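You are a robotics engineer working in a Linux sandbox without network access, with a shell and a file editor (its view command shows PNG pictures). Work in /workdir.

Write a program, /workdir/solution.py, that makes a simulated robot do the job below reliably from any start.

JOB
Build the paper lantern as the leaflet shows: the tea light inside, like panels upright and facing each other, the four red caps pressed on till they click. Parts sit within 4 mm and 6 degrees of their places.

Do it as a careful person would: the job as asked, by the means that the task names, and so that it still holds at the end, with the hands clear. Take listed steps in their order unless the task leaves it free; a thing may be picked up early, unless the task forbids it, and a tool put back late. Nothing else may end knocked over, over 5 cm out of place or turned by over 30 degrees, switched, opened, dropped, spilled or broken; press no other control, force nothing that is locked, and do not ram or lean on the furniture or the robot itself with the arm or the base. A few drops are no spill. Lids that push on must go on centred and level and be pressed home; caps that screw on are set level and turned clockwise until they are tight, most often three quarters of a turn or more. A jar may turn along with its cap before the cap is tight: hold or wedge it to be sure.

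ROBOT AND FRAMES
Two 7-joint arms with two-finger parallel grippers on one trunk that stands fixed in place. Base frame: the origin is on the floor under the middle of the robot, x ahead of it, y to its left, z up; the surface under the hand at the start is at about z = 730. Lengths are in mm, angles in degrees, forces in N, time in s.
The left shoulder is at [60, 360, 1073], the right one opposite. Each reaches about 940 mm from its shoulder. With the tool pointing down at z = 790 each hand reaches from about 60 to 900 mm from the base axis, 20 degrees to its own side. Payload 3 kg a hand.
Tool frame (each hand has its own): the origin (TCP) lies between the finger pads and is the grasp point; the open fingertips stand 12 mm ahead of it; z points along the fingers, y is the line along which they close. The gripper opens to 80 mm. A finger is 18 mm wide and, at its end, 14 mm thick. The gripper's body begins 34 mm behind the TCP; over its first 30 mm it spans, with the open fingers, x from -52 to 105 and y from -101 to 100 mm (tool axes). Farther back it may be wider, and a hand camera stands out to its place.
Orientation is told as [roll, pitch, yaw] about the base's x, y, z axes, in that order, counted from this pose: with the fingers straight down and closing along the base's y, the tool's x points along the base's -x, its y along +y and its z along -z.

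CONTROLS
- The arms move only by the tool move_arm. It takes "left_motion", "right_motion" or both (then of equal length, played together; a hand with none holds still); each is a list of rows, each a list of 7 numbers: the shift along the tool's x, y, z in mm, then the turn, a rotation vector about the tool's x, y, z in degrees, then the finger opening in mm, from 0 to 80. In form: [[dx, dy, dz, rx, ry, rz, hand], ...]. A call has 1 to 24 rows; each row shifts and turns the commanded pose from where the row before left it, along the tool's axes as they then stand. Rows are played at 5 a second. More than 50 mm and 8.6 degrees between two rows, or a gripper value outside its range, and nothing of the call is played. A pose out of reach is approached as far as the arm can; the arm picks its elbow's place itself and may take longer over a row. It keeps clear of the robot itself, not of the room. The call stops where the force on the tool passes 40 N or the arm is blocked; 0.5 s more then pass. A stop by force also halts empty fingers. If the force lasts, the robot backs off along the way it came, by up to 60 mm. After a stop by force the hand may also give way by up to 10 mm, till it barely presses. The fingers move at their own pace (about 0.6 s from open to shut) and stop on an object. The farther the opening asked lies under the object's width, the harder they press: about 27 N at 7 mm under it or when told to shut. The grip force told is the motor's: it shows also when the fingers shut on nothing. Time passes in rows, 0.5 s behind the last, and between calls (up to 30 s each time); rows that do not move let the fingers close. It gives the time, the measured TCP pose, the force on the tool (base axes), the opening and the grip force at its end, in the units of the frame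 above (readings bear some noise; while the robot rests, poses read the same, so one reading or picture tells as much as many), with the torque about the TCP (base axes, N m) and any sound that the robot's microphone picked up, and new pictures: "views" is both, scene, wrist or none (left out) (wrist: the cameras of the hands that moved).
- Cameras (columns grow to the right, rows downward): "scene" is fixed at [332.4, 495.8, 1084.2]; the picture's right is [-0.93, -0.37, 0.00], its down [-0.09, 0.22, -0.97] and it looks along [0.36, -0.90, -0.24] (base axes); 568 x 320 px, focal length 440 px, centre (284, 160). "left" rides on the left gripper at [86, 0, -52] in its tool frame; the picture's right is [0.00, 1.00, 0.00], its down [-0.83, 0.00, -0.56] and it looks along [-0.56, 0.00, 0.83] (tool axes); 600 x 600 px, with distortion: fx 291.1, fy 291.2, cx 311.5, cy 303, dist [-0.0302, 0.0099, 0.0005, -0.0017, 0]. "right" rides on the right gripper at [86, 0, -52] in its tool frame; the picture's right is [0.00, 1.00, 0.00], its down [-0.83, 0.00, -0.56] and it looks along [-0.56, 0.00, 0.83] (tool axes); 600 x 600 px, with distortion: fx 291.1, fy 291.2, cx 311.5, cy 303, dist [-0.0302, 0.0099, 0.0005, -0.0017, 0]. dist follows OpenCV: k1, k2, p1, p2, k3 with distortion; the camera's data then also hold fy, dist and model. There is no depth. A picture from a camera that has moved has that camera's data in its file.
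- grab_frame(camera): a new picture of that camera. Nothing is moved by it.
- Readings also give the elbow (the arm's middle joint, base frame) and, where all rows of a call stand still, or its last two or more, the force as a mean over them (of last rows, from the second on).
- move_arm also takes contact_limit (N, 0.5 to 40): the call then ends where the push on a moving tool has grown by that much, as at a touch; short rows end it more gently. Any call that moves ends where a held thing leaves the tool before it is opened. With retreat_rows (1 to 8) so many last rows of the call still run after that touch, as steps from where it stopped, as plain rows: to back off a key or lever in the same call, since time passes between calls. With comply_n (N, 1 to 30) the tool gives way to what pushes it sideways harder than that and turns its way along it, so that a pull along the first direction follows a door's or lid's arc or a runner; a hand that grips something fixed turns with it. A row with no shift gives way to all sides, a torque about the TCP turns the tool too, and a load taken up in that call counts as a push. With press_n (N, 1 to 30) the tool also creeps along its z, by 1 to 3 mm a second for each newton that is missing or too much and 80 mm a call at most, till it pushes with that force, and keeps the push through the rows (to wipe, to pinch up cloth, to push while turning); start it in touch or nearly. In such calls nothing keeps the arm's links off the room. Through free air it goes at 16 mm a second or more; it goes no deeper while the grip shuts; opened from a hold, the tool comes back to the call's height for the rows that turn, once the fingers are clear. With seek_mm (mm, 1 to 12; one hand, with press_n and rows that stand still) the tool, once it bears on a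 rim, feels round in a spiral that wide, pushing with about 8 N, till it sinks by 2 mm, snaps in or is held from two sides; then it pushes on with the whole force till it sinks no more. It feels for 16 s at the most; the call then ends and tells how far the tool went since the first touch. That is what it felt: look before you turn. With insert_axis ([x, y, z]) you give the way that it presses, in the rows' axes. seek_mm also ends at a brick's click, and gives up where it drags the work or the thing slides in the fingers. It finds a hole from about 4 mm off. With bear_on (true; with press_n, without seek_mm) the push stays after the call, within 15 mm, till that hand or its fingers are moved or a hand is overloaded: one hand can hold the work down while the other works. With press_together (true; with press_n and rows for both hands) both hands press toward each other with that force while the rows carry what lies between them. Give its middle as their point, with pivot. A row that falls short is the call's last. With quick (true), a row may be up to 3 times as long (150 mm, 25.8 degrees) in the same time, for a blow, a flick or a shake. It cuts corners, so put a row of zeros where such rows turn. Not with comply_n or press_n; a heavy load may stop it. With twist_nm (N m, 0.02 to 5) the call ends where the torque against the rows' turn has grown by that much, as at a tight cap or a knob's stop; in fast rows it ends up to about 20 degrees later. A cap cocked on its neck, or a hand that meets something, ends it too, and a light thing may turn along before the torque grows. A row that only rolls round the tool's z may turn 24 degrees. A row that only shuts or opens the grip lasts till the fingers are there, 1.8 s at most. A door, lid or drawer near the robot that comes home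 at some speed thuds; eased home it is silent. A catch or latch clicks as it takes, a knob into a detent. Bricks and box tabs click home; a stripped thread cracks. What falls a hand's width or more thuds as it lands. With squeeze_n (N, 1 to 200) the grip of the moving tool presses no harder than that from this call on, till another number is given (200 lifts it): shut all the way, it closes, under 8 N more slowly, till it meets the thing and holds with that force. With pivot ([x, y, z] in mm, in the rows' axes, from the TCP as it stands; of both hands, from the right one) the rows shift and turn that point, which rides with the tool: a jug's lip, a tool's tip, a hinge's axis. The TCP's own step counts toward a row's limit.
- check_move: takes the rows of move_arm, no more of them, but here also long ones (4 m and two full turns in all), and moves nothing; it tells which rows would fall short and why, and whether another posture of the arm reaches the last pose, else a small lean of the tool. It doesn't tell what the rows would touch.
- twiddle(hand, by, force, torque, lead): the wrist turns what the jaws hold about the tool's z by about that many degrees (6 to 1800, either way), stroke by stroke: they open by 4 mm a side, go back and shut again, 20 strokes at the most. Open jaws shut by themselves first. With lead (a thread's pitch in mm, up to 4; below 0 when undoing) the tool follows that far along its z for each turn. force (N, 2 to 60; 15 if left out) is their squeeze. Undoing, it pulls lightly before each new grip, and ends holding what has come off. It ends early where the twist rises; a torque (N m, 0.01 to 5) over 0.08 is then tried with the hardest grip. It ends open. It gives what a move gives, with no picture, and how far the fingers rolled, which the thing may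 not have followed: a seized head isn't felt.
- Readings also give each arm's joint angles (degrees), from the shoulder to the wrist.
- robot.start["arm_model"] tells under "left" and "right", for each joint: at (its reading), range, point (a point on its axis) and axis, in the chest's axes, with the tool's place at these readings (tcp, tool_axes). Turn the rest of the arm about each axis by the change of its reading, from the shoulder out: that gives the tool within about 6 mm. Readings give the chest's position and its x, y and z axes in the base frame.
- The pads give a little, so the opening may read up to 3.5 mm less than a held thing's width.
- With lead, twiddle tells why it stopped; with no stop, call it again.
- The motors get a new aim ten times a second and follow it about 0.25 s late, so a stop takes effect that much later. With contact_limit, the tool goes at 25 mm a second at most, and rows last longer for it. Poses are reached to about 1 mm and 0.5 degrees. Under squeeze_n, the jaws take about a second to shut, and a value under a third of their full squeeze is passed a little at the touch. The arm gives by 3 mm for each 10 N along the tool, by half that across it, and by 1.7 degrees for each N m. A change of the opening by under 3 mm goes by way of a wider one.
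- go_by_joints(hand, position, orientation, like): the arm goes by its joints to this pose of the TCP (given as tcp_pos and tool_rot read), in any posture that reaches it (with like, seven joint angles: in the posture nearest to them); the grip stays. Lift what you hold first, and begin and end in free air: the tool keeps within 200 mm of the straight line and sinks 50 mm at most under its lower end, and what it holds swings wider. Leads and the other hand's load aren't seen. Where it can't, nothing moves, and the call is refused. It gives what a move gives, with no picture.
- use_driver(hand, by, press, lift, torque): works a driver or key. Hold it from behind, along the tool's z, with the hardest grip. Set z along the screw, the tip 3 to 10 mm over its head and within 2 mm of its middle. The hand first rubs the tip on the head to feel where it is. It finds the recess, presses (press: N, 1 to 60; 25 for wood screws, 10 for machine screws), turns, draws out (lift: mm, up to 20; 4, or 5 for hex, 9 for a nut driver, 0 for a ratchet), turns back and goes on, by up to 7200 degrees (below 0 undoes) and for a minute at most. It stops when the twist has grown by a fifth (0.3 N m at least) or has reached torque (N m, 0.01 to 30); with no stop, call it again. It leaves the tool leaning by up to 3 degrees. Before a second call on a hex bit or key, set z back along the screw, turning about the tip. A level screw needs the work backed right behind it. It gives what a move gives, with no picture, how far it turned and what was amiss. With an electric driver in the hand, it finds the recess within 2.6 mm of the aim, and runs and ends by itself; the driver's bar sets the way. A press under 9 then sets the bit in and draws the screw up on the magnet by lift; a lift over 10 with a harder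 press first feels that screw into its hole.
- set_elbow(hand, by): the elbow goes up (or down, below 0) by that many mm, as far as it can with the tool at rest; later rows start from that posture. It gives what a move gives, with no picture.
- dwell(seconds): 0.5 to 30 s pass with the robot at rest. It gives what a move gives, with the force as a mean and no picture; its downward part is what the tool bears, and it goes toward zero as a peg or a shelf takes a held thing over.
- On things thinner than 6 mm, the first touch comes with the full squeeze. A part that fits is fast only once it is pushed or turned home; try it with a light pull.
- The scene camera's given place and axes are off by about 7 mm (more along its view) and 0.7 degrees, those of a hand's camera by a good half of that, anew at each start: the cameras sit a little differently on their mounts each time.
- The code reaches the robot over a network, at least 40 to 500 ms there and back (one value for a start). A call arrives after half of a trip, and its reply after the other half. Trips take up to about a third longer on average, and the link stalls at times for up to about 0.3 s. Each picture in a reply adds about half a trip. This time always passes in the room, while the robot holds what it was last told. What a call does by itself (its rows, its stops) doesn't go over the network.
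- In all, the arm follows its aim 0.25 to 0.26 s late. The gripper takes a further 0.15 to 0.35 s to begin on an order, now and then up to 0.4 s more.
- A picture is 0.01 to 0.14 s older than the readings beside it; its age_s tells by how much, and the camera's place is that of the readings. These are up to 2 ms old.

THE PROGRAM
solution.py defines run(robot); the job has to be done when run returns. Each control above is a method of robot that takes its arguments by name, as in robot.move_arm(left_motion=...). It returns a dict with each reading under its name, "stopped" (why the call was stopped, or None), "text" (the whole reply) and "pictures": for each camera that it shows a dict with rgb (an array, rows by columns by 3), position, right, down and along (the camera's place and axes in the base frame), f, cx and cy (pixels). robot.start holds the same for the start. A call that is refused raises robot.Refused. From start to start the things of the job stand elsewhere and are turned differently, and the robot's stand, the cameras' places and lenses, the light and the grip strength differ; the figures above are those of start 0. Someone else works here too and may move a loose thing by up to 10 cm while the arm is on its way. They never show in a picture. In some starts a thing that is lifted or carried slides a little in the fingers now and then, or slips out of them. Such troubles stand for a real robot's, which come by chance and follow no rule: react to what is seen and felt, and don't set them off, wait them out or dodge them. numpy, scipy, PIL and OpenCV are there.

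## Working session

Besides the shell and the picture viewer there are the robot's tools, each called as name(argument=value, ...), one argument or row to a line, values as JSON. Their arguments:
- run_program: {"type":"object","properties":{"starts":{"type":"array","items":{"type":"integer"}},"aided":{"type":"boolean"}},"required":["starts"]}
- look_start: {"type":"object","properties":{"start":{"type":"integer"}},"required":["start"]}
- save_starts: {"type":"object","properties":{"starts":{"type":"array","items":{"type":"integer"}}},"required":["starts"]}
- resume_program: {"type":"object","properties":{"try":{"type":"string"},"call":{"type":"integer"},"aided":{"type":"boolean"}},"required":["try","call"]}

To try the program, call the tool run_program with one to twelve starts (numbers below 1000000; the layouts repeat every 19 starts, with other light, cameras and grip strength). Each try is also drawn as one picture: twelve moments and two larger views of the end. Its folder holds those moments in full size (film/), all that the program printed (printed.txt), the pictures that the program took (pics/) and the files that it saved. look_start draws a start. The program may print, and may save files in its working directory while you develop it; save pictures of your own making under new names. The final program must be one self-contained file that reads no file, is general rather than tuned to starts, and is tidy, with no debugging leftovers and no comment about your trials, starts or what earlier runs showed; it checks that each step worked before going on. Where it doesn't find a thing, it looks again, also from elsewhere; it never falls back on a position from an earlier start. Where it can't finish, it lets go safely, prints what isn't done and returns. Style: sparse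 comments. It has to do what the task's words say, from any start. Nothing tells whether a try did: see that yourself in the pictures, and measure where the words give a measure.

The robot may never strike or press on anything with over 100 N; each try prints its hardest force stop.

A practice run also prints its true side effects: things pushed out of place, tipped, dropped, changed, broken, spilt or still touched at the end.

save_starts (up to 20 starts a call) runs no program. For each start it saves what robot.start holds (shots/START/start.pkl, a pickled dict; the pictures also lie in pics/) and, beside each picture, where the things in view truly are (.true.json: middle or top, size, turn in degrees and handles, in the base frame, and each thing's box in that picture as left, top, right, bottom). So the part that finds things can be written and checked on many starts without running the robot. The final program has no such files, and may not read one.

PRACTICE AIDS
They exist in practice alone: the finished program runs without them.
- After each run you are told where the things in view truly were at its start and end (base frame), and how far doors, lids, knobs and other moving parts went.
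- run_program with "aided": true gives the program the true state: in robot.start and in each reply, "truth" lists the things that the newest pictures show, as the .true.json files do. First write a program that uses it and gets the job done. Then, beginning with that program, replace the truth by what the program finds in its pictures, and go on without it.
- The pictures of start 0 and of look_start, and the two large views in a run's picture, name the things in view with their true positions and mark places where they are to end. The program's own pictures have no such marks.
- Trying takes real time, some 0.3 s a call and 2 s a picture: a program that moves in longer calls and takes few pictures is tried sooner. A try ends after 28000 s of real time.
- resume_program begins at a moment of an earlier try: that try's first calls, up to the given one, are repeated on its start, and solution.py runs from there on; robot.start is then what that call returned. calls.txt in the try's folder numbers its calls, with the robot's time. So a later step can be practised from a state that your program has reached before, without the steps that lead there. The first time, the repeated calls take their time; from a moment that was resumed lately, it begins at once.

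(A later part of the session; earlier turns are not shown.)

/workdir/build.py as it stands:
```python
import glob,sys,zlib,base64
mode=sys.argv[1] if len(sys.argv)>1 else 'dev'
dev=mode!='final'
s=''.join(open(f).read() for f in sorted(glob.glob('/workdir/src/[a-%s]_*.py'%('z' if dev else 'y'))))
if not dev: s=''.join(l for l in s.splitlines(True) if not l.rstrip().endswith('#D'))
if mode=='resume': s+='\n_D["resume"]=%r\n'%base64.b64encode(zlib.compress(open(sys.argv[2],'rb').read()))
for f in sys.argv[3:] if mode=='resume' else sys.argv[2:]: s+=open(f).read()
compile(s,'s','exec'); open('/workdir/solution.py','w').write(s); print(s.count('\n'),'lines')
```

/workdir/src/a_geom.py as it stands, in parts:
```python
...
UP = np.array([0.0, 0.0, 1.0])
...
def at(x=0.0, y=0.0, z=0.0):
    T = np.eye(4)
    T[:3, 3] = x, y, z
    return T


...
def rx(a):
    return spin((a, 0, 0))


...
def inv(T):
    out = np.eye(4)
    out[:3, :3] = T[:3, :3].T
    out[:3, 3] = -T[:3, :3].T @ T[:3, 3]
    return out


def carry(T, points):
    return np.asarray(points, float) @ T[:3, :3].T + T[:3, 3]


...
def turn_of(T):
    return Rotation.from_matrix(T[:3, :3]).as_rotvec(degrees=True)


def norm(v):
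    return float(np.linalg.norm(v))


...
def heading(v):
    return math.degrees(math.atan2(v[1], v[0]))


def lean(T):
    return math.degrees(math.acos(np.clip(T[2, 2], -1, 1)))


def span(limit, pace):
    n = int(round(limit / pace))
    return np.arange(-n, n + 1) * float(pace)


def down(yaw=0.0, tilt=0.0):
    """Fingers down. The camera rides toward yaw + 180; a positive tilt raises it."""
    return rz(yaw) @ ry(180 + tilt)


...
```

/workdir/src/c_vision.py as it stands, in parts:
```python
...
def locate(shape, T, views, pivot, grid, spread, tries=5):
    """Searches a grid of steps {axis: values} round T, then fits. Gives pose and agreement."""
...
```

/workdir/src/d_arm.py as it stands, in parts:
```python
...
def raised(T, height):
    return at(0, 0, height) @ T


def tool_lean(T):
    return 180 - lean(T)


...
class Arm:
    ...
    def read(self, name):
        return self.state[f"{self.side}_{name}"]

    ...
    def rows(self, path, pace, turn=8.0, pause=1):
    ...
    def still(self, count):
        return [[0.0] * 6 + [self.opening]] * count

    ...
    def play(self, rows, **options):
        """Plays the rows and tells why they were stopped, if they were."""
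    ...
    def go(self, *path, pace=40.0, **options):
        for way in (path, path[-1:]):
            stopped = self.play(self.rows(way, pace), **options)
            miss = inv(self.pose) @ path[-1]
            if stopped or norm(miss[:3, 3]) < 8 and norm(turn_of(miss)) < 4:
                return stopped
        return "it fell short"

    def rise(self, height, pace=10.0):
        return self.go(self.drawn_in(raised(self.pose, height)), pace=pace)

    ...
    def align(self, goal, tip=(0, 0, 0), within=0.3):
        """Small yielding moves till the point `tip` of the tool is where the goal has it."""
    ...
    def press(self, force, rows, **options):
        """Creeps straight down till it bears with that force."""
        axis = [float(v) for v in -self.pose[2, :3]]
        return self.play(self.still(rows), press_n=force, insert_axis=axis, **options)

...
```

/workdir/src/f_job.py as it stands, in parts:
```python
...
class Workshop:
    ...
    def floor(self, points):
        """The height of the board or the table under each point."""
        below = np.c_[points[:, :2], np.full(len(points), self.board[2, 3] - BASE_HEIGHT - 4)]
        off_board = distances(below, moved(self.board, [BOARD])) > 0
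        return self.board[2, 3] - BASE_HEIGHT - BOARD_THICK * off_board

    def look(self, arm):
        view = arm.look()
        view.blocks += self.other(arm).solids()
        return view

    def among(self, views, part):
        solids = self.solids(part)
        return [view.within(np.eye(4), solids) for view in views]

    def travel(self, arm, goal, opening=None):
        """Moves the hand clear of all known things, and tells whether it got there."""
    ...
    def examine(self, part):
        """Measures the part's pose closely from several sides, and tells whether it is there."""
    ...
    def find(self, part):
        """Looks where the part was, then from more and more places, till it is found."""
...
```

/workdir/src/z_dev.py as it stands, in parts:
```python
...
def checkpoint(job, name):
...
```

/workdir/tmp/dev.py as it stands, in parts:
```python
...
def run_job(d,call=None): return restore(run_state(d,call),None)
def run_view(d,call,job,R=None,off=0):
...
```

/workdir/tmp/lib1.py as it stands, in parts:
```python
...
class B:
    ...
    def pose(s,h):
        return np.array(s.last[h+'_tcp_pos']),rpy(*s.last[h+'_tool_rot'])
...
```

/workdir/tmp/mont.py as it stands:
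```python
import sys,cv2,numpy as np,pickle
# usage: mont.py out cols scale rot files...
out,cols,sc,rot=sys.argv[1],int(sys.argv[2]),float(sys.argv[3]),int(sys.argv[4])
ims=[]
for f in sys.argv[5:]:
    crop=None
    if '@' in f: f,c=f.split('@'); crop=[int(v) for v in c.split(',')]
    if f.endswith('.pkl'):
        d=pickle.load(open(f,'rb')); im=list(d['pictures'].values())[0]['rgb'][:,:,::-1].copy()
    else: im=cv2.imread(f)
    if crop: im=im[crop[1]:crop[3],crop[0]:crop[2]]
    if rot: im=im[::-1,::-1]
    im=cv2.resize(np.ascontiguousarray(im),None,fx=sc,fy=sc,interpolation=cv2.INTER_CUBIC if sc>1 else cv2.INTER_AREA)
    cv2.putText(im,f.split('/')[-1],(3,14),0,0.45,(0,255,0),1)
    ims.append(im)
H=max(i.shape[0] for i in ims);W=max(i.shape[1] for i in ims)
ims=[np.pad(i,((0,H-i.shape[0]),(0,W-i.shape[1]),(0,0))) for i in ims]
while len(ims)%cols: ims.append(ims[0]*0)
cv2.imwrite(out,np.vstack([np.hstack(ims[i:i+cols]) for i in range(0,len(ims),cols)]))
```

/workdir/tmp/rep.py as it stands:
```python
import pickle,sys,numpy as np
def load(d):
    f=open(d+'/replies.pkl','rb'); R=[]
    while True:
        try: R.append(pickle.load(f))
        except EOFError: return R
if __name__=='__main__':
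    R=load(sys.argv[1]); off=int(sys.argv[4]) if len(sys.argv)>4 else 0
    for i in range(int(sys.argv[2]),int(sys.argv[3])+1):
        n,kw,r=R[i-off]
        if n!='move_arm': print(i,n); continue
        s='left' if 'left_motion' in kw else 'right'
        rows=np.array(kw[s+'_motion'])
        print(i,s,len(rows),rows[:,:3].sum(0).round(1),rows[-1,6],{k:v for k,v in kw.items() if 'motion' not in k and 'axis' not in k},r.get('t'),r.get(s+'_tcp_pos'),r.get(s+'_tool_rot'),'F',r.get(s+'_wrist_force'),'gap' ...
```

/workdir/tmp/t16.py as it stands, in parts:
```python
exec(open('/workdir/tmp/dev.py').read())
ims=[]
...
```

View /workdir/tmp/a.png

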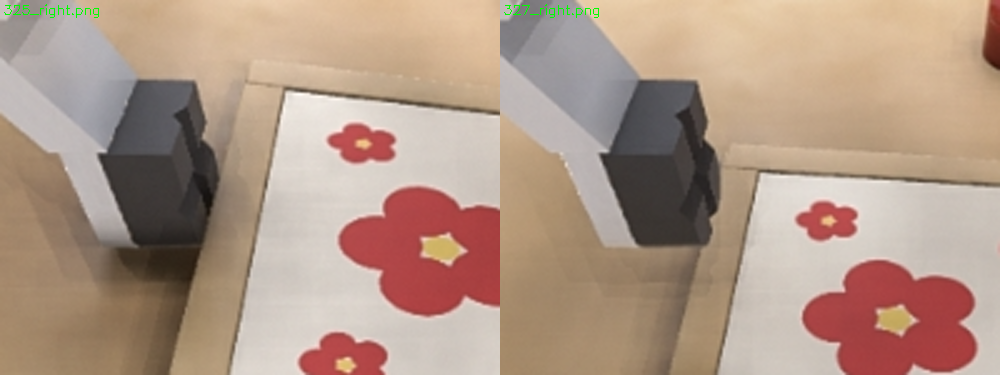

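```bash
cd /workdir && cat > exp/e7.py <<'E'

def experiment(job):
    arm = job.right; B = job.board; n = B[:3, 0]
    arm.opening = 60.0; g = 60; s = -1
    arm.play(arm.still(1))
    def tool(P, theta, g, s):
        return at(*P) @ down(heading(s * n) - 90) @ rx(-s * theta) @ at(0, s * g / 2, -12)
    def tip(): return carry(arm.pose, (0, -s * arm.opening / 2, 12))
    def tell(tag):
        print(tag, carry(inv(B), tip()), arm.read("wrist_force"), round(tool_lean(arm.pose), 1), arm.gap); arm.look()
    def axis(v): return [float(a) for a in v @ arm.pose[:3, :3]]
    tell("begin")
    arm.play(arm.still(14), press_n=4, insert_axis=axis(n), bear_on=True); tell("wall")
    P0, L = tip(), 109
    def P(phi):
        a = math.radians(phi)
        return P0 + n * (L * (1 - math.cos(a)) - 2 * math.sin(a)) + UP * (L * math.sin(a) + 2 * math.cos(a) - 2)
    edges = (0, 4, 10, 20, 30, 45, 60, 70)
    for a, b in zip(edges, edges[1:]):
        off = tip() - P(a); m = math.radians((a + b) / 2)
        arm.play(arm.still(6) + arm.rows([tool(P(phi) + off, 7 - 0.35 * phi, g, s) for phi in np.linspace(a, b, 13)[1:]], 5.0, pause=0), press_n=4, insert_axis=axis(n * math.cos(m) - UP * math.sin(m)), bear_on=True)
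        tell(b)
        if norm(tip() - P(b)) > 6: break
    job.stand_down = lambda: 0
E
python3 build.py resume runs/016_start25/check_0281.pkl exp/e7.py; tail -4 runs/016_start25/calls.txt | cut -c1-150; grep -n "288\|280 " runs/016_start25/calls.txt | cut -c1-150
```

```text
1824 lines
283 467.4 s grab_frame
284 469.4 s move_arm
285 469.6 s grab_frame
286 471.5 s move_arm
186:186 288.7 s move_arm
280:280 463.1 s move_arm
```

resume_program(
  try="016_start25",
  call=280,
)

```text
start 25: the program ran to its end; ended at 473 s after 6 calls; force stops 0; side effects: none; picture: runs/017_start25/film.png
truly, at the start (base frame, mm): battery tea light middle [517.0, 126.0, 757.0], turned -123.0 degrees; lantern post middle [597.0, -35.0, 813.0], turned -90.0 degrees; lantern post middle [649.0, -35.0, 813.0], turned -90.0 degrees; lantern post middle [701.0, -35.0, 813.0], turned -90.0 degrees; lantern post middle [753.0, -35.0, 813.0], turned -90.0 degrees; red blossom paper panel middle [581.0, 85.0, 793.0], turned -90.0 degrees; red blossom paper panel middle [697.0, 85.0, 793.0], turned -90.0 degrees; blue wave paper panel middle [639.0, 85.0, 793.0], turned -90.0 degrees; blue wave paper panel middle [755.0, 85.0, 793.0], turned -90.0 degrees; lantern top frame middle [675.0, -440.0, 755.0], turned -90.0 degrees; red lantern cap middle [460.0, -162.0, 739.0], turned 4.0 degrees; red lantern cap middle [548.0, -433.0, 748.0], turned 103.0 degrees; red lantern cap middle [652.0, -287.0, 748.0], turned -80.0 degrees; red lantern cap middle [537.0, -166.0, 748.0], turned 25.0 degrees; lantern base middle [705.0, -180.0, 755.0], turned -90.0 degrees; lantern board middle [772.0, -180.0, 744.0], turned -90.0 degrees
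truly, at the end (base frame, mm): battery tea light middle [705.0, -179.0, 783.0], turned -123.0 degrees; lantern post middle [653.0, -128.0, 819.0], turned 0.0 degrees; lantern post middle [757.0, -128.0, 819.0], turned -90.0 degrees; lantern post middle [653.0, -232.0, 819.0], turned -90.0 degrees; lantern post middle [757.0, -232.0, 819.0], turned -90.0 degrees; red blossom paper panel middle [450.0, -259.0, 732.0], turned -90.0 degrees; red blossom paper panel middle [698.0, 85.0, 793.0], turned -90.0 degrees; blue wave paper panel middle [640.0, 85.0, 793.0], turned -90.0 degrees; blue wave paper panel middle [756.0, 85.0, 793.0], turned -90.0 degrees; lantern top frame middle [675.0, -440.0, 755.0], turned -90.0 degrees; red lantern cap middle [460.0, -162.0, 739.0], turned 4.0 degrees; red lantern cap middle [548.0, -433.0, 748.0], turned 103.0 degrees; red lantern cap middle [652.0, -287.0, 748.0], turned -80.0 degrees; red lantern cap middle [537.0, -166.0, 748.0], turned 25.0 degrees; lantern base middle [705.0, -180.0, 755.0], turned -90.0 degrees; lantern board middle [772.0, -180.0, 744.0], turned -90.0 degrees
begin [-313.7   -75.79  -32.57] [-0.3, -0.6, 3.6] 7.0 59.4
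wall [-309.43  -76.13  -32.62] [-3.1, -1.2, 1.4] 6.9 60.1
4 [-302.07  -76.17  -25.87] [-0.1, -0.2, -1.2] 5.6 59.8
undone ['the blossom panels', 'the wave panels', 'the top frame', 'the caps']
```

```bash
cd /workdir && cat > exp/e8.py <<'E'

def experiment(job):
    arm = job.right; B = job.board; n = B[:3, 0]
    arm.opening = 80.0; arm.play(arm.still(1)); arm.rise(40)
    def axis(v): return [float(a) for a in v @ arm.pose[:3, :3]]
    E = carry(B, (-200, -190, -26))
    for name, R, corner in (("pad", down(heading(-n) - 90) @ rx(8), (0, 40, 12)), ("side", down(heading(n)), (-9, 0, 12)), ("outer", down(heading(n) + 90), (0, -54, 12))):
        def tool(P): return at(*P) @ R @ at(*-np.array(corner, float))
        def tip(): return carry(inv(B), carry(arm.pose, corner)) - (-200, -190, -26)
        job.travel(arm, tool(E + 4 * n + 25 * UP), 80)
        arm.go(tool(E + 4 * n - 2 * UP), pace=3.0, contact_limit=2); arm.press(2, 8); z0 = tip()[2]
        print(name, "top", tip())
        arm.rise(4); arm.go(tool(E - 8 * n + 4 * UP))
        for depth in (6.5, 4, 3, 2, 1):
            arm.align(tool(E - 4 * n + (z0 - depth) * UP), within=0.2); before = tip()
            arm.play(arm.still(12), press_n=4, insert_axis=axis(n), bear_on=True)
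            print(" ", depth, before, tip(), arm.read("wrist_force"))
            arm.go(tool(E - 6 * n + (z0 + 3) * UP))
        arm.rise(30)
    job.stand_down = lambda: 0
E
python3 build.py resume runs/016_start25/check_0281.pkl exp/e8.py
```

```text
1820 lines
```

resume_program(
  try="016_start25",
  call=280,
)

```text
start 25: the program ran to its end; ended at 655 s after 151 calls; force stops 0; side effects: none; picture: runs/018_start25/film.png
truly, at the start (base frame, mm): battery tea light middle [517.0, 126.0, 757.0], turned -123.0 degrees; lantern post middle [597.0, -35.0, 813.0], turned -90.0 degrees; lantern post middle [649.0, -35.0, 813.0], turned -90.0 degrees; lantern post middle [701.0, -35.0, 813.0], turned -90.0 degrees; lantern post middle [753.0, -35.0, 813.0], turned -90.0 degrees; red blossom paper panel middle [581.0, 85.0, 793.0], turned -90.0 degrees; red blossom paper panel middle [697.0, 85.0, 793.0], turned -90.0 degrees; blue wave paper panel middle [639.0, 85.0, 793.0], turned -90.0 degrees; blue wave paper panel middle [755.0, 85.0, 793.0], turned -90.0 degrees; lantern top frame middle [675.0, -440.0, 755.0], turned -90.0 degrees; red lantern cap middle [460.0, -162.0, 739.0], turned 4.0 degrees; red lantern cap middle [548.0, -433.0, 748.0], turned 103.0 degrees; red lantern cap middle [652.0, -287.0, 748.0], turned -80.0 degrees; red lantern cap middle [537.0, -166.0, 748.0], turned 25.0 degrees; lantern base middle [705.0, -180.0, 755.0], turned -90.0 degrees; lantern board middle [772.0, -180.0, 744.0], turned -90.0 degrees
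truly, at the end (base frame, mm): battery tea light middle [705.0, -179.0, 783.0], turned -123.0 degrees; lantern post middle [653.0, -128.0, 819.0], turned 0.0 degrees; lantern post middle [757.0, -128.0, 819.0], turned -90.0 degrees; lantern post middle [653.0, -232.0, 819.0], turned -90.0 degrees; lantern post middle [757.0, -232.0, 819.0], turned -90.0 degrees; red blossom paper panel middle [449.0, -258.0, 732.0], turned -91.0 degrees; red blossom paper panel middle [698.0, 85.0, 793.0], turned -90.0 degrees; blue wave paper panel middle [640.0, 85.0, 793.0], turned -90.0 degrees; blue wave paper panel middle [756.0, 85.0, 793.0], turned -90.0 degrees; lantern top frame middle [675.0, -440.0, 755.0], turned -90.0 degrees; red lantern cap middle [460.0, -162.0, 739.0], turned 4.0 degrees; red lantern cap middle [548.0, -433.0, 748.0], turned 103.0 degrees; red lantern cap middle [652.0, -287.0, 748.0], turned -80.0 degrees; red lantern cap middle [537.0, -166.0, 748.0], turned 25.0 degrees; lantern base middle [705.0, -180.0, 755.0], turned -90.0 degrees; lantern board middle [772.0, -180.0, 744.0], turned -90.0 degrees
pad top [2.7  1.07 1.08]
  6.5 [-3.93  0.49 -5.05] [-1.1   0.15 -5.32] [-3.9, -0.2, 1.3]
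  4 [-3.44 -0.21 -2.55] [-1.03 -0.05 -2.55] [-3.5, -0.1, 1.6]
  3 [-3.82  0.48 -1.92] [-1.01  0.07 -2.12] [-5.0, -0.7, 1.5]
  2 [-3.82 -0.08 -1.02] [-1.28 -0.02 -1.19] [-4.1, -0.7, 0.4]
  1 [-4.54 -0.77 -0.05] [-1.43 -1.01 -0.05] [-2.9, 0.0, 0.2]
side top [ 3.92 -0.8   0.61]
  6.5 [-3.48 -0.18 -5.89] [-0.8  -0.22 -6.1 ] [-3.7, -0.6, 1.6]
  4 [-3.78 -0.18 -3.39] [-0.7  -0.54 -3.3 ] [-2.8, -0.8, 1.4]
  3 [-4.12 -1.15 -2.72] [-0.84 -0.93 -2.43] [-4.3, -0.3, 2.0]
  2 [-3.78 -0.   -1.79] [-0.7   0.22 -2.  ] [-2.7, 0.1, 1.0]
  1 [-4.2   0.51 -0.9 ] [-0.94 -0.27 -0.73] [-4.0, -0.2, 0.6]
outer top [4.3  0.97 0.7 ]
  6.5 [-3.72 -0.7  -5.7 ] [-0.82 -0.41 -5.5 ] [-3.6, 0.5, 0.3]
  4 [-4.14  0.24 -3.22] [-0.66  0.33 -3.11] [-3.7, 1.0, 1.2]
  3 [-4.12 -0.5  -2.4 ] [-0.94 -0.4  -2.49] [-5.1, 0.9, 1.7]
  2 [-4.16 -0.06 -1.11] [-0.68 -0.47 -1.11] [-3.7, -1.0, 1.2]
  1 [-3.82  0.5  -0.7 ] [-0.94  0.3  -0.29] [-4.4, -1.0, 1.0]
undone ['the blossom panels', 'the wave panels', 'the top frame', 'the caps']
```

```bash
cd /workdir && cat > exp/e9.py <<'E'

def experiment(job):
    arm = job.right; B = job.board; n = B[:3, 0]; part = job.panels[0]
    arm.opening = 60.0; g = 60; s = -1
    arm.play(arm.still(1))
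    def tip(): return carry(arm.pose, (0, -s * arm.opening / 2, 12))
    def tell(tag):
        v = job.among([job.look(arm)], part)
        pivot = part.pose
        T, q = locate(part.shape, part.pose, v, pivot, {2: span(2, 0.5), 3: span(12, 0.25)}, (1, 0.05, 1, 3, 1, 0.3))
        print(tag, carry(inv(B), tip()), arm.read("wrist_force"), arm.gap, "end", carry(inv(B) @ T, (0, 0, 109)), round(q, 2))
    def axis(v): return [float(a) for a in v @ arm.pose[:3, :3]]
    tell("begin")
    arm.play(arm.still(20), press_n=5, insert_axis=axis(n), bear_on=True); tell("wall")
    for i in range(9):
        arm.play(arm.rows([raised(arm.pose, 1.0)], 5.0, pause=8), press_n=5, insert_axis=axis(n), bear_on=True)
        tell(i)
        if carry(inv(B), tip())[0] > -305: break
    job.stand_down = lambda: 0
E
python3 build.py resume runs/016_start25/check_0281.pkl exp/e9.py
```

```text
1819 lines
```

resume_program(
  try="016_start25",
  call=280,
)

```text
start 25: the program ran to its end; ended at 487 s after 16 calls; force stops 0; side effects: none; picture: runs/019_start25/film.png
truly, at the start (base frame, mm): battery tea light middle [517.0, 126.0, 757.0], turned -123.0 degrees; lantern post middle [597.0, -35.0, 813.0], turned -90.0 degrees; lantern post middle [649.0, -35.0, 813.0], turned -90.0 degrees; lantern post middle [701.0, -35.0, 813.0], turned -90.0 degrees; lantern post middle [753.0, -35.0, 813.0], turned -90.0 degrees; red blossom paper panel middle [581.0, 85.0, 793.0], turned -90.0 degrees; red blossom paper panel middle [697.0, 85.0, 793.0], turned -90.0 degrees; blue wave paper panel middle [639.0, 85.0, 793.0], turned -90.0 degrees; blue wave paper panel middle [755.0, 85.0, 793.0], turned -90.0 degrees; lantern top frame middle [675.0, -440.0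, 755.0], turned -90.0 degrees; red lantern cap middle [460.0, -162.0, 739.0], turned 4.0 degrees; red lantern cap middle [548.0, -433.0, 748.0], turned 103.0 degrees; red lantern cap middle [652.0, -287.0, 748.0], turned -80.0 degrees; red lantern cap middle [537.0, -166.0, 748.0], turned 25.0 degrees; lantern base middle [705.0, -180.0, 755.0], turned -90.0 degrees; lantern board middle [772.0, -180.0, 744.0], turned -90.0 degrees
truly, at the end (base frame, mm): battery tea light middle [705.0, -179.0, 783.0], turned -123.0 degrees; lantern post middle [653.0, -128.0, 819.0], turned 0.0 degrees; lantern post middle [757.0, -128.0, 819.0], turned -90.0 degrees; lantern post middle [653.0, -232.0, 819.0], turned -90.0 degrees; lantern post middle [757.0, -232.0, 819.0], turned -90.0 degrees; red blossom paper panel middle [450.0, -259.0, 732.0], turned -90.0 degrees; red blossom paper panel middle [698.0, 85.0, 793.0], turned -90.0 degrees; blue wave paper panel middle [640.0, 85.0, 793.0], turned -90.0 degrees; blue wave paper panel middle [756.0, 85.0, 793.0], turned -90.0 degrees; lantern top frame middle [675.0, -440.0, 755.0], turned -90.0 degrees; red lantern cap middle [460.0, -162.0, 739.0], turned 4.0 degrees; red lantern cap middle [548.0, -433.0, 748.0], turned 103.0 degrees; red lantern cap middle [652.0, -287.0, 748.0], turned -80.0 degrees; red lantern cap middle [537.0, -166.0, 748.0], turned 25.0 degrees; lantern base middle [705.0, -180.0, 755.0], turned -90.0 degrees; lantern board middle [772.0, -180.0, 744.0], turned -90.0 degrees
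begin [-312.2   -76.21  -32.46] [-0.3, -0.6, 3.6] 59.4 end [-309.25  -77.05  -32.92] 0.79
wall [-308.12  -76.65  -32.35] [-3.5, -0.4, 1.4] 60.1 end [-308.53  -77.92  -32.73] 0.78
0 [-308.09  -76.49  -31.94] [-3.6, 0.1, -0.3] 60.1 end [-308.43  -77.97  -32.41] 0.74
1 [-308.34  -76.27  -31.11] [-3.2, -0.4, -1.0] 60.1 end [-308.67  -77.78  -31.6 ] 0.73
2 [-308.28  -76.29  -30.82] [-4.2, 0.0, 0.2] 60.1 end [-308.59  -77.78  -31.34] 0.74
3 [-308.1   -76.22  -28.75] [-3.7, -0.7, 1.1] 60.1 end [-308.37  -77.9   -29.68] 0.75
4 [-307.75  -76.01  -28.02] [-5.8, -0.1, -0.1] 60.1 end [-308.16  -77.82  -29.65] 0.7
5 [-293.32  -76.05  -27.13] [-1.0, -0.4, 0.2] 59.5 end [-308.7   -78.04  -32.55] 0.81
undone ['the blossom panels', 'the wave panels', 'the top frame', 'the caps']
```

```bash
cd /workdir && cat > exp/e10.py <<'E'

def experiment(job):
    arm = job.right; B = job.board; n = B[:3, 0]; part = job.panels[0]; s = -1
    arm.opening = 60.0; arm.play(arm.still(1)); arm.rise(40)
    def axis(v): return [float(a) for a in v @ arm.pose[:3, :3]]
    if carry(inv(B), part.middle)[1] > -150:
        side = part.middle + (47 + 6 + 9) * B[:3, 1]; side[2] = job.floor(side[None])[0]
        T = at(*side) @ down(heading(n) - 90) @ at(0, 0, -12)
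        assert job.travel(arm, raised(T, 35), 40); arm.go(raised(T, -4), pace=3.0, contact_limit=2); arm.press(2, 5)
        arm.play(arm.rows([at(*-115 * B[:3, 1]) @ arm.pose], 4.0), press_n=2); arm.rise(40)
        part.pose = at(*-109 * B[:3, 1]) @ part.pose
        assert job.examine(part); print(carry(inv(B), part.middle), (inv(B) @ part.pose)[:3, 2])
        checkpoint(job, "")
    def tool(P, theta, g):
        return at(*P) @ down(heading(s * n) - 90) @ rx(-s * theta) @ at(0, s * g / 2, -12)
    def tip(): return carry(arm.pose, (0, -s * arm.gap / 2, 12))
    def tell(tag):
        print(tag, carry(inv(B), tip()), arm.read("wrist_force"), round(tool_lean(arm.pose), 1), arm.gap, arm.read("gripper_force")); arm.look()
    e = carry(part.pose, (0, 0, 109)); e[2] = job.floor(e[None])[0]
    job.travel(arm, tool(e - 10 * n + 25 * UP, 5, 60), 60)
    arm.go(tool(e - 10 * n - 2 * UP, 5, 60), pace=3.0, contact_limit=2); arm.press(2, 5); tell("down")
    ahead = -200 - 109 - carry(inv(B), tip())[0]
    arm.play(arm.rows([at(*(ahead + 7) * n) @ arm.pose], 2.0, pause=2), press_n=2, insert_axis=axis(-UP), squeeze_n=3.5); tell("slid")
    P0, L = tip(), 109; g0 = arm.gap
    assert g0 > 64
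    def P(phi):
        a = math.radians(phi)
        return P0 + n * (L * (1 - math.cos(a)) - 2 * math.sin(a)) + UP * (L * math.sin(a) + 2 * math.cos(a) - 2)
    def gap(phi): return float(np.interp(phi, (30, 90), (g0, 24)))
    arm.opening = 0.0
    for a, b in ((0, 20), (20, 50), (50, 80), (80, 100)):
        arm.play(arm.rows([tool(P(phi), 5 - 0.4 * phi, gap(phi)) for phi in np.linspace(a, b, 13)[1:]], 15.0, pause=0))
        tell(b)
        if arm.gap < gap(b) - 18: break
    else:
        arm.opening = arm.gap + 8; arm.play(arm.still(4), squeeze_n=200); tell("caught")
    checkpoint(job, "")
    job.stand_down = lambda: 0
E
python3 build.py resume runs/016_start25/check_0281.pkl exp/e10.py
```

```text
1838 lines
```

resume_program(
  try="016_start25",
  call=273,
)

```text
start 25: the program ran to its end; ended at 495 s after 25 calls; force stops 2, the hardest at 40 N; side effects: lantern panel is still touched; picture: runs/020_start25/film.png
truly, at the start (base frame, mm): battery tea light middle [517.0, 126.0, 757.0], turned -123.0 degrees; lantern post middle [597.0, -35.0, 813.0], turned -90.0 degrees; lantern post middle [649.0, -35.0, 813.0], turned -90.0 degrees; lantern post middle [701.0, -35.0, 813.0], turned -90.0 degrees; lantern post middle [753.0, -35.0, 813.0], turned -90.0 degrees; red blossom paper panel middle [581.0, 85.0, 793.0], turned -90.0 degrees; red blossom paper panel middle [697.0, 85.0, 793.0], turned -90.0 degrees; blue wave paper panel middle [639.0, 85.0, 793.0], turned -90.0 degrees; blue wave paper panel middle [755.0, 85.0, 793.0], turned -90.0 degrees; lantern top frame middle [675.0, -440.0, 755.0], turned -90.0 degrees; red lantern cap middle [460.0, -162.0, 739.0], turned 4.0 degrees; red lantern cap middle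 [548.0, -433.0, 748.0], turned 103.0 degrees; red lantern cap middle [652.0, -287.0, 748.0], turned -80.0 degrees; red lantern cap middle [537.0, -166.0, 748.0], turned 25.0 degrees; lantern base middle [705.0, -180.0, 755.0], turned -90.0 degrees; lantern board middle [772.0, -180.0, 744.0], turned -90.0 degrees
truly, at the end (base frame, mm): battery tea light middle [705.0, -179.0, 783.0], turned -123.0 degrees; lantern post middle [653.0, -128.0, 819.0], turned 0.0 degrees; lantern post middle [757.0, -128.0, 819.0], turned -90.0 degrees; lantern post middle [653.0, -232.0, 819.0], turned -90.0 degrees; lantern post middle [757.0, -232.0, 819.0], turned -90.0 degrees; red blossom paper panel middle [450.0, -356.0, 732.0], turned -90.0 degrees; red blossom paper panel middle [698.0, 85.0, 793.0], turned -90.0 degrees; blue wave paper panel middle [639.0, 85.0, 793.0], turned -90.0 degrees; blue wave paper panel middle [756.0, 85.0, 793.0], turned -90.0 degrees; lantern top frame middle [675.0, -440.0, 755.0], turned -90.0 degrees; red lantern cap middle [460.0, -162.0, 739.0], turned 4.0 degrees; red lantern cap middle [548.0, -433.0, 748.0], turned 103.0 degrees; red lantern cap middle [652.0, -287.0, 748.0], turned -80.0 degrees; red lantern cap middle [537.0, -166.0, 748.0], turned 25.0 degrees; lantern base middle [705.0, -180.0, 755.0], turned -90.0 degrees; lantern board middle [772.0, -180.0, 744.0], turned -90.0 degrees
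[-255.71 -175.35  -32.84] [-1.    0.01  0.  ]
down [-321.22 -173.37  -33.01] [-0.4, -0.6, 1.6] 4.9 59.8 0.0
slid [-309.42 -173.17  -33.46] [-14.5, 1.3, 1.8] 4.1 61.2 6.8
Traceback (most recent call last):
  File "solution.py", line 1788, in run
    globals().get("experiment", Builder.build)(job)
    ~~~~~~~~~~~~~~~~~~~~~~~~~~~~~~~~~~~~~~~~~~^^^^^
  File "solution.py", line 1825, in experiment
    assert g0 > 64
           ^^^^^^^
AssertionError
```

```bash
cd /workdir && grep -v search runs/020_start25/log.txt | cut -c1-260 | head -8; python3 tmp/rep.py runs/020_start25 283 291 281 | cut -c1-210;  python3 tmp/rep.py runs/020_start25 302 306 281 | cut -c1-210
```

```text
286 460s   reply: stopped in row 14 (right hand): the force on the tool passed its limit at 40 N (the readings are from after the stop); the commanded pose is now the measured one
289 468s   reply: stopped in row 4 (right hand): the force on the tool passed its limit at 40 N (the readings are from after the stop); the commanded pose is now the measured one
299 481s cover 0.97
299 481s top 0.93 0.01
302 489s   reply: stopped in row 10 (right hand): the force on the tool changed by as much as was asked; the commanded pose now lies on the row's line, as far along as the tool got
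306 494s Traceback (most recent call last):
  File "solution.py", line 1788, in run
    globals().get("experiment", Builder.build)(job)
283 right 5 [  0.   -0.1 -40. ] 60.0 {} 452.0 [413.5, -258.4, 887.1] [-0.1, 0.0, 0.3] F [0.6, 0.1, 0.7] gap 59.4 0.1  
284 check_move
285 right 17 [ 12.4  64.3 110.3] 40.0 {} 456.2 [448.4, -196.0, 775.6] [0.0, 0.1, -90.1] F [0.4, 0.1, -0.9] gap 39.7 0.1  
286 right 14 [ 0.5  1.6 37.9] 40.0 {'contact_limit': 2} 459.7 [452.2, -194.4, 742.3] [0.0, 0.1, -90.1] F [-0.4, 0.3, 1.2] gap 39.7 0.0 stopped in row 14 (right hand): the force on the tool passed 
287 right 5 [0. 0. 0.] 40.0 {'press_n': 2} 461.4 [452.4, -194.5, 742.3] [0.0, 0.1, -90.1] F [-0.1, 0.4, 2.8] gap 39.7 0.0  
288 right 24 [-95.2   0.4  -0.2] 40.0 {'press_n': 2} 466.9 [452.4, -290.7, 742.2] [0.0, 0.1, -90.1] F [-0.3, 0.8, 3.7] gap 39.7 0.0  
289 right 6 [-19.8   0.1  -0. ] 40.0 {'press_n': 2} 468.3 [452.5, -299.4, 742.5] [0.0, 0.1, -90.1] F [-0.3, 0.5, 0.4] gap 39.7 0.0 stopped in row 4 (right hand): the force on the tool passed  
290 right 5 [  0.1   0.  -40. ] 40.0 {} 469.9 [451.9, -298.7, 781.7] [0.0, 0.1, -90.1] F [-1.1, -0.7, 0.1] gap 39.7 0.1  
291 check_move
302 right 10 [-0.8  1.6 24.8] 60.0 {'contact_limit': 2} 489.4 [413.3, -353.6, 746.1] [-4.9, 0.1, 89.9] F [0.8, -1.1, 1.4] gap 59.8 0.2 stopped in row 10 (right hand): the force on the tool change 
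303 right 5 [0. 0. 0.] 60.0 {'press_n': 2} 491.1 [413.2, -353.6, 746.2] [-4.9, 0.1, 89.9] F [-0.4, -0.6, 1.6] gap 59.8 0.0  
304 grab_frame
305 right 11 [ -0.1 -17.8   1.6] 60.0 {'press_n': 2, 'squeeze_n': 3.5} 494.3 [425.9, -353.4, 745.4] [-4.1, 0.0, 89.9] F [-14.5, 1.3, 1.8] gap 61.2 6.8  
306 grab_frame
```

```bash
cd /workdir && cat > exp/e11.py <<'E'

def experiment(job):
    arm = job.right; B = job.board; n = B[:3, 0]; part = job.panels[0]; s = -1
    arm.opening = 60.0; arm.play(arm.still(1))
    def tool(P, theta, g):
        return at(*P) @ down(heading(s * n) - 90) @ rx(-s * theta) @ at(0, s * g / 2, -12)
    def tip(): return carry(arm.pose, (0, -s * arm.gap / 2, 12))
    def tell(tag, want):
        print(tag, carry(inv(B), tip()), tip() - want, arm.read("wrist_force"), round(tool_lean(arm.pose), 1), arm.gap, arm.read("gripper_force")); arm.look()
    L, push = 109, 4.0
    P0 = tip() + (-200.7 - L - carry(inv(B), tip())[0]) * n + 0.3 * UP
    def P(phi, push=0):
        a = math.radians(phi)
        return P0 + n * (L - (L - push) * math.cos(a) - 2 * math.sin(a)) + UP * ((L - push) * math.sin(a) + 2 * math.cos(a) - 2)
    last = [arm.pose]
    def follow(poses, gaps=None):
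        rows = []
        for i, T in enumerate(poses):
            c = inv(last[0]) @ T; last[0] = T
            if gaps is not None: arm.opening = float(gaps[i])
            rows.append([*map(float, c[:3, 3]), *map(float, turn_of(c)), arm.opening])
        return arm.play(rows)
    start = tip() + 0.3 * UP
    follow([tool(p, 5, 60) for p in np.linspace(start, P(0, push), 10)]); tell("wall", P(0))
    def gap(phi): return float(np.interp(phi, (30, 90), (60, 60)))
    for a, b in ((0, 8), (8, 20), (20, 50), (50, 80), (80, 100)):
        follow([tool(P(phi, push), 5 - 0.4 * phi, gap(phi)) for phi in np.linspace(a, b, 2 + (b - a) // 3)[1:]])
        tell(b, P(b))
        if norm(arm.read("wrist_force")) < 2: break
    checkpoint(job, "")
    job.stand_down = lambda: 0
E
ls runs/020_start25/*.pkl; python3 build.py resume runs/020_start25/check_0299.pkl exp/e11.py; grep " 491.1 " runs/020_start25/calls.txt
```

```text
runs/020_start25/check_0299.pkl
runs/020_start25/replies.pkl
1831 lines
295 491.1 s move_arm
```

resume_program(
  try="020_start25",
  call=295,
)

```text
start 25: the program ran to its end; ended at 502 s after 9 calls; force stops 2, the hardest at 40 N; side effects: none; picture: runs/021_start25/film.png
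truly, at the start (base frame, mm): battery tea light middle [517.0, 126.0, 757.0], turned -123.0 degrees; lantern post middle [597.0, -35.0, 813.0], turned -90.0 degrees; lantern post middle [649.0, -35.0, 813.0], turned -90.0 degrees; lantern post middle [701.0, -35.0, 813.0], turned -90.0 degrees; lantern post middle [753.0, -35.0, 813.0], turned -90.0 degrees; red blossom paper panel middle [581.0, 85.0, 793.0], turned -90.0 degrees; red blossom paper panel middle [697.0, 85.0, 793.0], turned -90.0 degrees; blue wave paper panel middle [639.0, 85.0, 793.0], turned -90.0 degrees; blue wave paper panel middle [755.0, 85.0, 793.0], turned -90.0 degrees; lantern top frame middle [675.0, -440.0, 755.0], turned -90.0 degrees; red lantern cap middle [460.0, -162.0, 739.0], turned 4.0 degrees; red lantern cap middle [548.0, -433.0, 748.0], turned 103.0 degrees; red lantern cap middle [652.0, -287.0, 748.0], turned -80.0 degrees; red lantern cap middle [537.0, -166.0, 748.0], turned 25.0 degrees; lantern base middle [705.0, -180.0, 755.0], turned -90.0 degrees; lantern board middle [772.0, -180.0, 744.0], turned -90.0 degrees
truly, at the end (base frame, mm): battery tea light middle [705.0, -179.0, 783.0], turned -123.0 degrees; lantern post middle [653.0, -128.0, 819.0], turned 0.0 degrees; lantern post middle [757.0, -128.0, 819.0], turned -90.0 degrees; lantern post middle [653.0, -232.0, 819.0], turned -90.0 degrees; lantern post middle [757.0, -232.0, 819.0], turned -90.0 degrees; red blossom paper panel middle [448.0, -356.0, 732.0], turned -90.0 degrees; red blossom paper panel middle [698.0, 85.0, 793.0], turned -90.0 degrees; blue wave paper panel middle [640.0, 85.0, 793.0], turned -90.0 degrees; blue wave paper panel middle [756.0, 85.0, 793.0], turned -90.0 degrees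; lantern top frame middle [675.0, -440.0, 755.0], turned -90.0 degrees; red lantern cap middle [460.0, -162.0, 739.0], turned 4.0 degrees; red lantern cap middle [548.0, -433.0, 748.0], turned 103.0 degrees; red lantern cap middle [652.0, -287.0, 748.0], turned -80.0 degrees; red lantern cap middle [537.0, -166.0, 748.0], turned 25.0 degrees; lantern base middle [705.0, -180.0, 755.0], turned -90.0 degrees; lantern board middle [772.0, -180.0, 744.0], turned -90.0 degrees
wall [-309.59 -172.82  -33.3 ] [ 0.11  0.64 -0.35] [-7.4, -0.1, 2.3] 4.4 60.7 3.5
8 [-308.97 -173.43  -19.48] [-0.06  0.03 -1.69] [-6.6, 0.3, 0.4] 1.3 60.4 3.3
20 [-303.54 -172.87    3.16] [ 0.27  0.6  -1.05] [-8.3, 0.2, 2.9] 3.3 60.7 4.3
50 [-268.58 -174.14   46.42] [ 3.72 -0.66 -3.42] [1.3, 0.2, -0.7] 14.8 59.7 0.1
undone ['the blossom panels', 'the wave panels', 'the top frame', 'the caps']
```

```bash
cd /workdir; cat runs/021_start25/log.txt | cut -c1-200; python3 tmp/mont.py tmp/a.png 4 2.2 1 $(ls runs/021_start25/pics/*.png | tail -4 | sed 's/$/@310,330,470,480/')
```

```text
308 501s end; cpu 0.08
```

View /workdir/tmp/a.png

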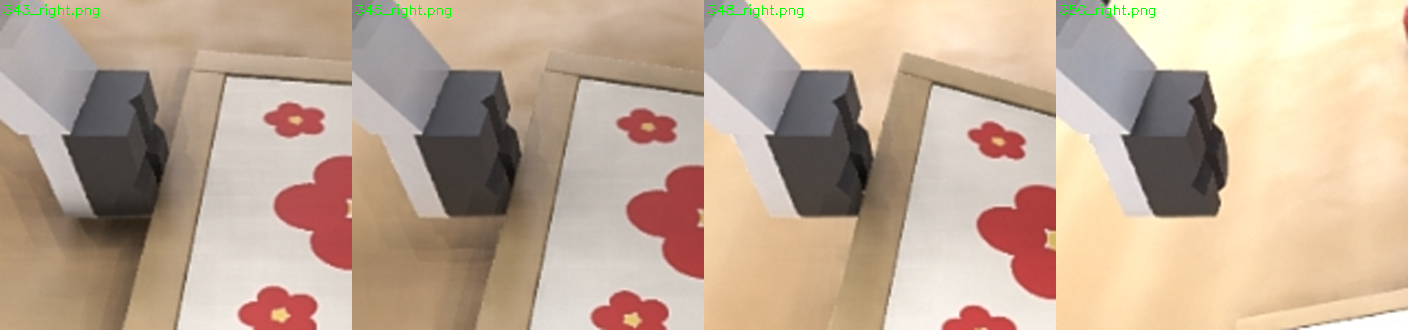

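```bash
cd /workdir && cat > tmp/t17.py <<'E'
exec(open('/workdir/tmp/dev.py').read())
d=sys.argv[1]; job=run_job('runs/020_start25'); R=load_replies(d); part=job.panels[0]; B=job.board
phis=[float(a) for a in sys.argv[2:]]
for i,phi in zip([i for i,x in enumerate(R) if x[0]=='grab_frame'],phis):
    v=run_view(d,i,job,R); gap=R[i-1][2]['right_finger_gap']
    sgn=1 if (part.pose@rx(10))[2,2]>0 else -1
    T0=part.pose@rx(sgn*phi)
    T,q=locate(part.shape,T0,[v],T0,{2:span(3,0.5),3:span(4,0.25)},(1,0.3,1,3,1,0.5))
    print(phi,round(q,2),carry(inv(T)@v.tool,(0,gap/2,12))*(1,-sgn,1),90-lean(T))
E
python3 tmp/t17.py runs/021_start25 0 8 20
```

```text
0.0 0.84 [ -1.79   0.11 108.52] -0.1341042065192255
8.0 0.77 [ -1.51  -0.17 108.46] 7.478795740017048
20.0 0.68 [ -1.57   0.57 108.41] 19.47788096168169
```

```bash
cd /workdir && cat > exp/e12.py <<'E'

def experiment(job):
    arm = job.right; B = job.board; n = B[:3, 0]; part = job.panels[0]; s = -1
    arm.opening = 60.0; arm.play(arm.still(1))
    def tool(P, theta, g):
        return at(*P) @ down(heading(s * n) - 90) @ rx(-s * theta) @ at(0, s * g / 2, -12)
    def tip(): return carry(arm.pose, (0, -s * arm.gap / 2, 12))
    L = 109; z0 = tip()[2] + 0.3
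    def trial(push, slope, edges, per):
        arm.rise(25)
        if not job.examine(part): job.find(part)
        e = carry(part.pose, (0, 0, 109)); e[2] = z0
        if abs(carry(inv(B), e)[0] + 315) > 25: print("astray", carry(inv(B), e)); return
        job.travel(arm, tool(e - 10 * n + 25 * UP, 5, 60), 60)
        arm.go(tool(e - 10 * n + 3 * UP, 5, 60), pace=5.0); arm.align(tool(e - 10 * n + 2 * UP, 5, 60)); arm.press(2, 9); arm.play(arm.still(1))
        P0 = tip() + (-200.7 - L - carry(inv(B), tip())[0]) * n + 0.3 * UP
        def P(phi, push=0):
            a = math.radians(phi)
            return P0 + n * (L - (L - push) * math.cos(a) - 2 * math.sin(a)) + UP * ((L - push) * math.sin(a) + 2 * math.cos(a) - 2)
        last = [arm.pose]
        def follow(poses):
            rows = []
            for T in poses:
                c = inv(last[0]) @ T; last[0] = T
                rows.append([*map(float, c[:3, 3]), *map(float, turn_of(c)), arm.opening])
            return arm.play(rows)
        follow([tool(p, 5, 60) for p in np.linspace(tip() + 0.3 * UP, P(0, push), 10)])
        out = [f"z {tip()[2] - z0:.1f} F {norm(arm.read('wrist_force')):.0f}"]
        for a, b in zip(edges, edges[1:]):
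            follow([tool(P(phi, push), max(5 - slope * phi, -35), 60) for phi in np.linspace(a, b, 1 + math.ceil((b - a) / per))[1:]])
            out.append(f"{b}:{norm(arm.read('wrist_force')):.0f}")
            if norm(arm.read("wrist_force")) < 2.5: break
        else:
            arm.look()
            follow([tool(P(phi, push), max(5 - slope * phi, -35), 60) for phi in np.linspace(b, 0, 24)[1:]]); out.append(f"back:{norm(arm.read('wrist_force')):.0f}")
            follow([tool(P(0, -5), 5, 60)])
        print(push, slope, per, *out)
    trial(4, 0.4, (0, 20, 28, 36, 44, 52, 60, 70, 80), 2)
    trial(7, 0.4, (0, 20, 28, 36, 44, 52, 60, 70, 80), 2)
    trial(6, 0.4, (0, 80), 3.4)
    trial(6, 0.15, (0, 20, 36, 52, 70), 2)
    trial(6, 0.8, (0, 20, 36, 52, 70, 80), 2)
    arm.rise(30)
    job.stand_down = lambda: 0
E
python3 build.py resume runs/020_start25/check_0299.pkl exp/e12.py
```

```text
1844 lines
```

resume_program(
  try="020_start25",
  call=295,
)

```text
start 25: the program ran to its end; ended at 727 s after 133 calls; force stops 0; side effects: none; picture: runs/022_start25/film.png
truly, at the start (base frame, mm): battery tea light middle [517.0, 126.0, 757.0], turned -123.0 degrees; lantern post middle [597.0, -35.0, 813.0], turned -90.0 degrees; lantern post middle [649.0, -35.0, 813.0], turned -90.0 degrees; lantern post middle [701.0, -35.0, 813.0], turned -90.0 degrees; lantern post middle [753.0, -35.0, 813.0], turned -90.0 degrees; red blossom paper panel middle [581.0, 85.0, 793.0], turned -90.0 degrees; red blossom paper panel middle [697.0, 85.0, 793.0], turned -90.0 degrees; blue wave paper panel middle [639.0, 85.0, 793.0], turned -90.0 degrees; blue wave paper panel middle [755.0, 85.0, 793.0], turned -90.0 degrees; lantern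 top frame middle [675.0, -440.0, 755.0], turned -90.0 degrees; red lantern cap middle [460.0, -162.0, 739.0], turned 4.0 degrees; red lantern cap middle [548.0, -433.0, 748.0], turned 103.0 degrees; red lantern cap middle [652.0, -287.0, 748.0], turned -80.0 degrees; red lantern cap middle [537.0, -166.0, 748.0], turned 25.0 degrees; lantern base middle [705.0, -180.0, 755.0], turned -90.0 degrees; lantern board middle [772.0, -180.0, 744.0], turned -90.0 degrees
truly, at the end (base frame, mm): battery tea light middle [706.0, -179.0, 783.0], turned -123.0 degrees; lantern post middle [654.0, -128.0, 819.0], turned 0.0 degrees; lantern post middle [758.0, -128.0, 819.0], turned -90.0 degrees; lantern post middle [654.0, -232.0, 819.0], turned -90.0 degrees; lantern post middle [758.0, -232.0, 819.0], turned -90.0 degrees; red blossom paper panel middle [452.0, -357.0, 732.0], turned -90.0 degrees; red blossom paper panel middle [699.0, 85.0, 793.0], turned -90.0 degrees; blue wave paper panel middle [641.0, 85.0, 793.0], turned -90.0 degrees; blue wave paper panel middle [757.0, 85.0, 793.0], turned -90.0 degrees; lantern top frame middle [676.0, -440.0, 755.0], turned -90.0 degrees; red lantern cap middle [460.0, -162.0, 739.0], turned 4.0 degrees; red lantern cap middle [550.0, -433.0, 748.0], turned 103.0 degrees; red lantern cap middle [653.0, -287.0, 748.0], turned -80.0 degrees; red lantern cap middle [538.0, -166.0, 748.0], turned 25.0 degrees; lantern base middle [706.0, -180.0, 755.0], turned -90.0 degrees; lantern board middle [773.0, -180.0, 744.0], turned -90.0 degrees
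4 0.4 2 z 0.6 F 8 20:1
7 0.4 2 z -0.6 F 17 20:17 28:20 36:19 44:19 52:19 60:21 70:22 80:21 back:15
6 0.4 3.4 z -0.4 F 13 80:19 back:14
6 0.15 2 z -0.3 F 12 20:13 36:1
6 0.8 2 z -0.4 F 13 20:10 36:11 52:16 70:16 80:16 back:14
undone ['the blossom panels', 'the wave panels', 'the top frame', 'the caps']
```

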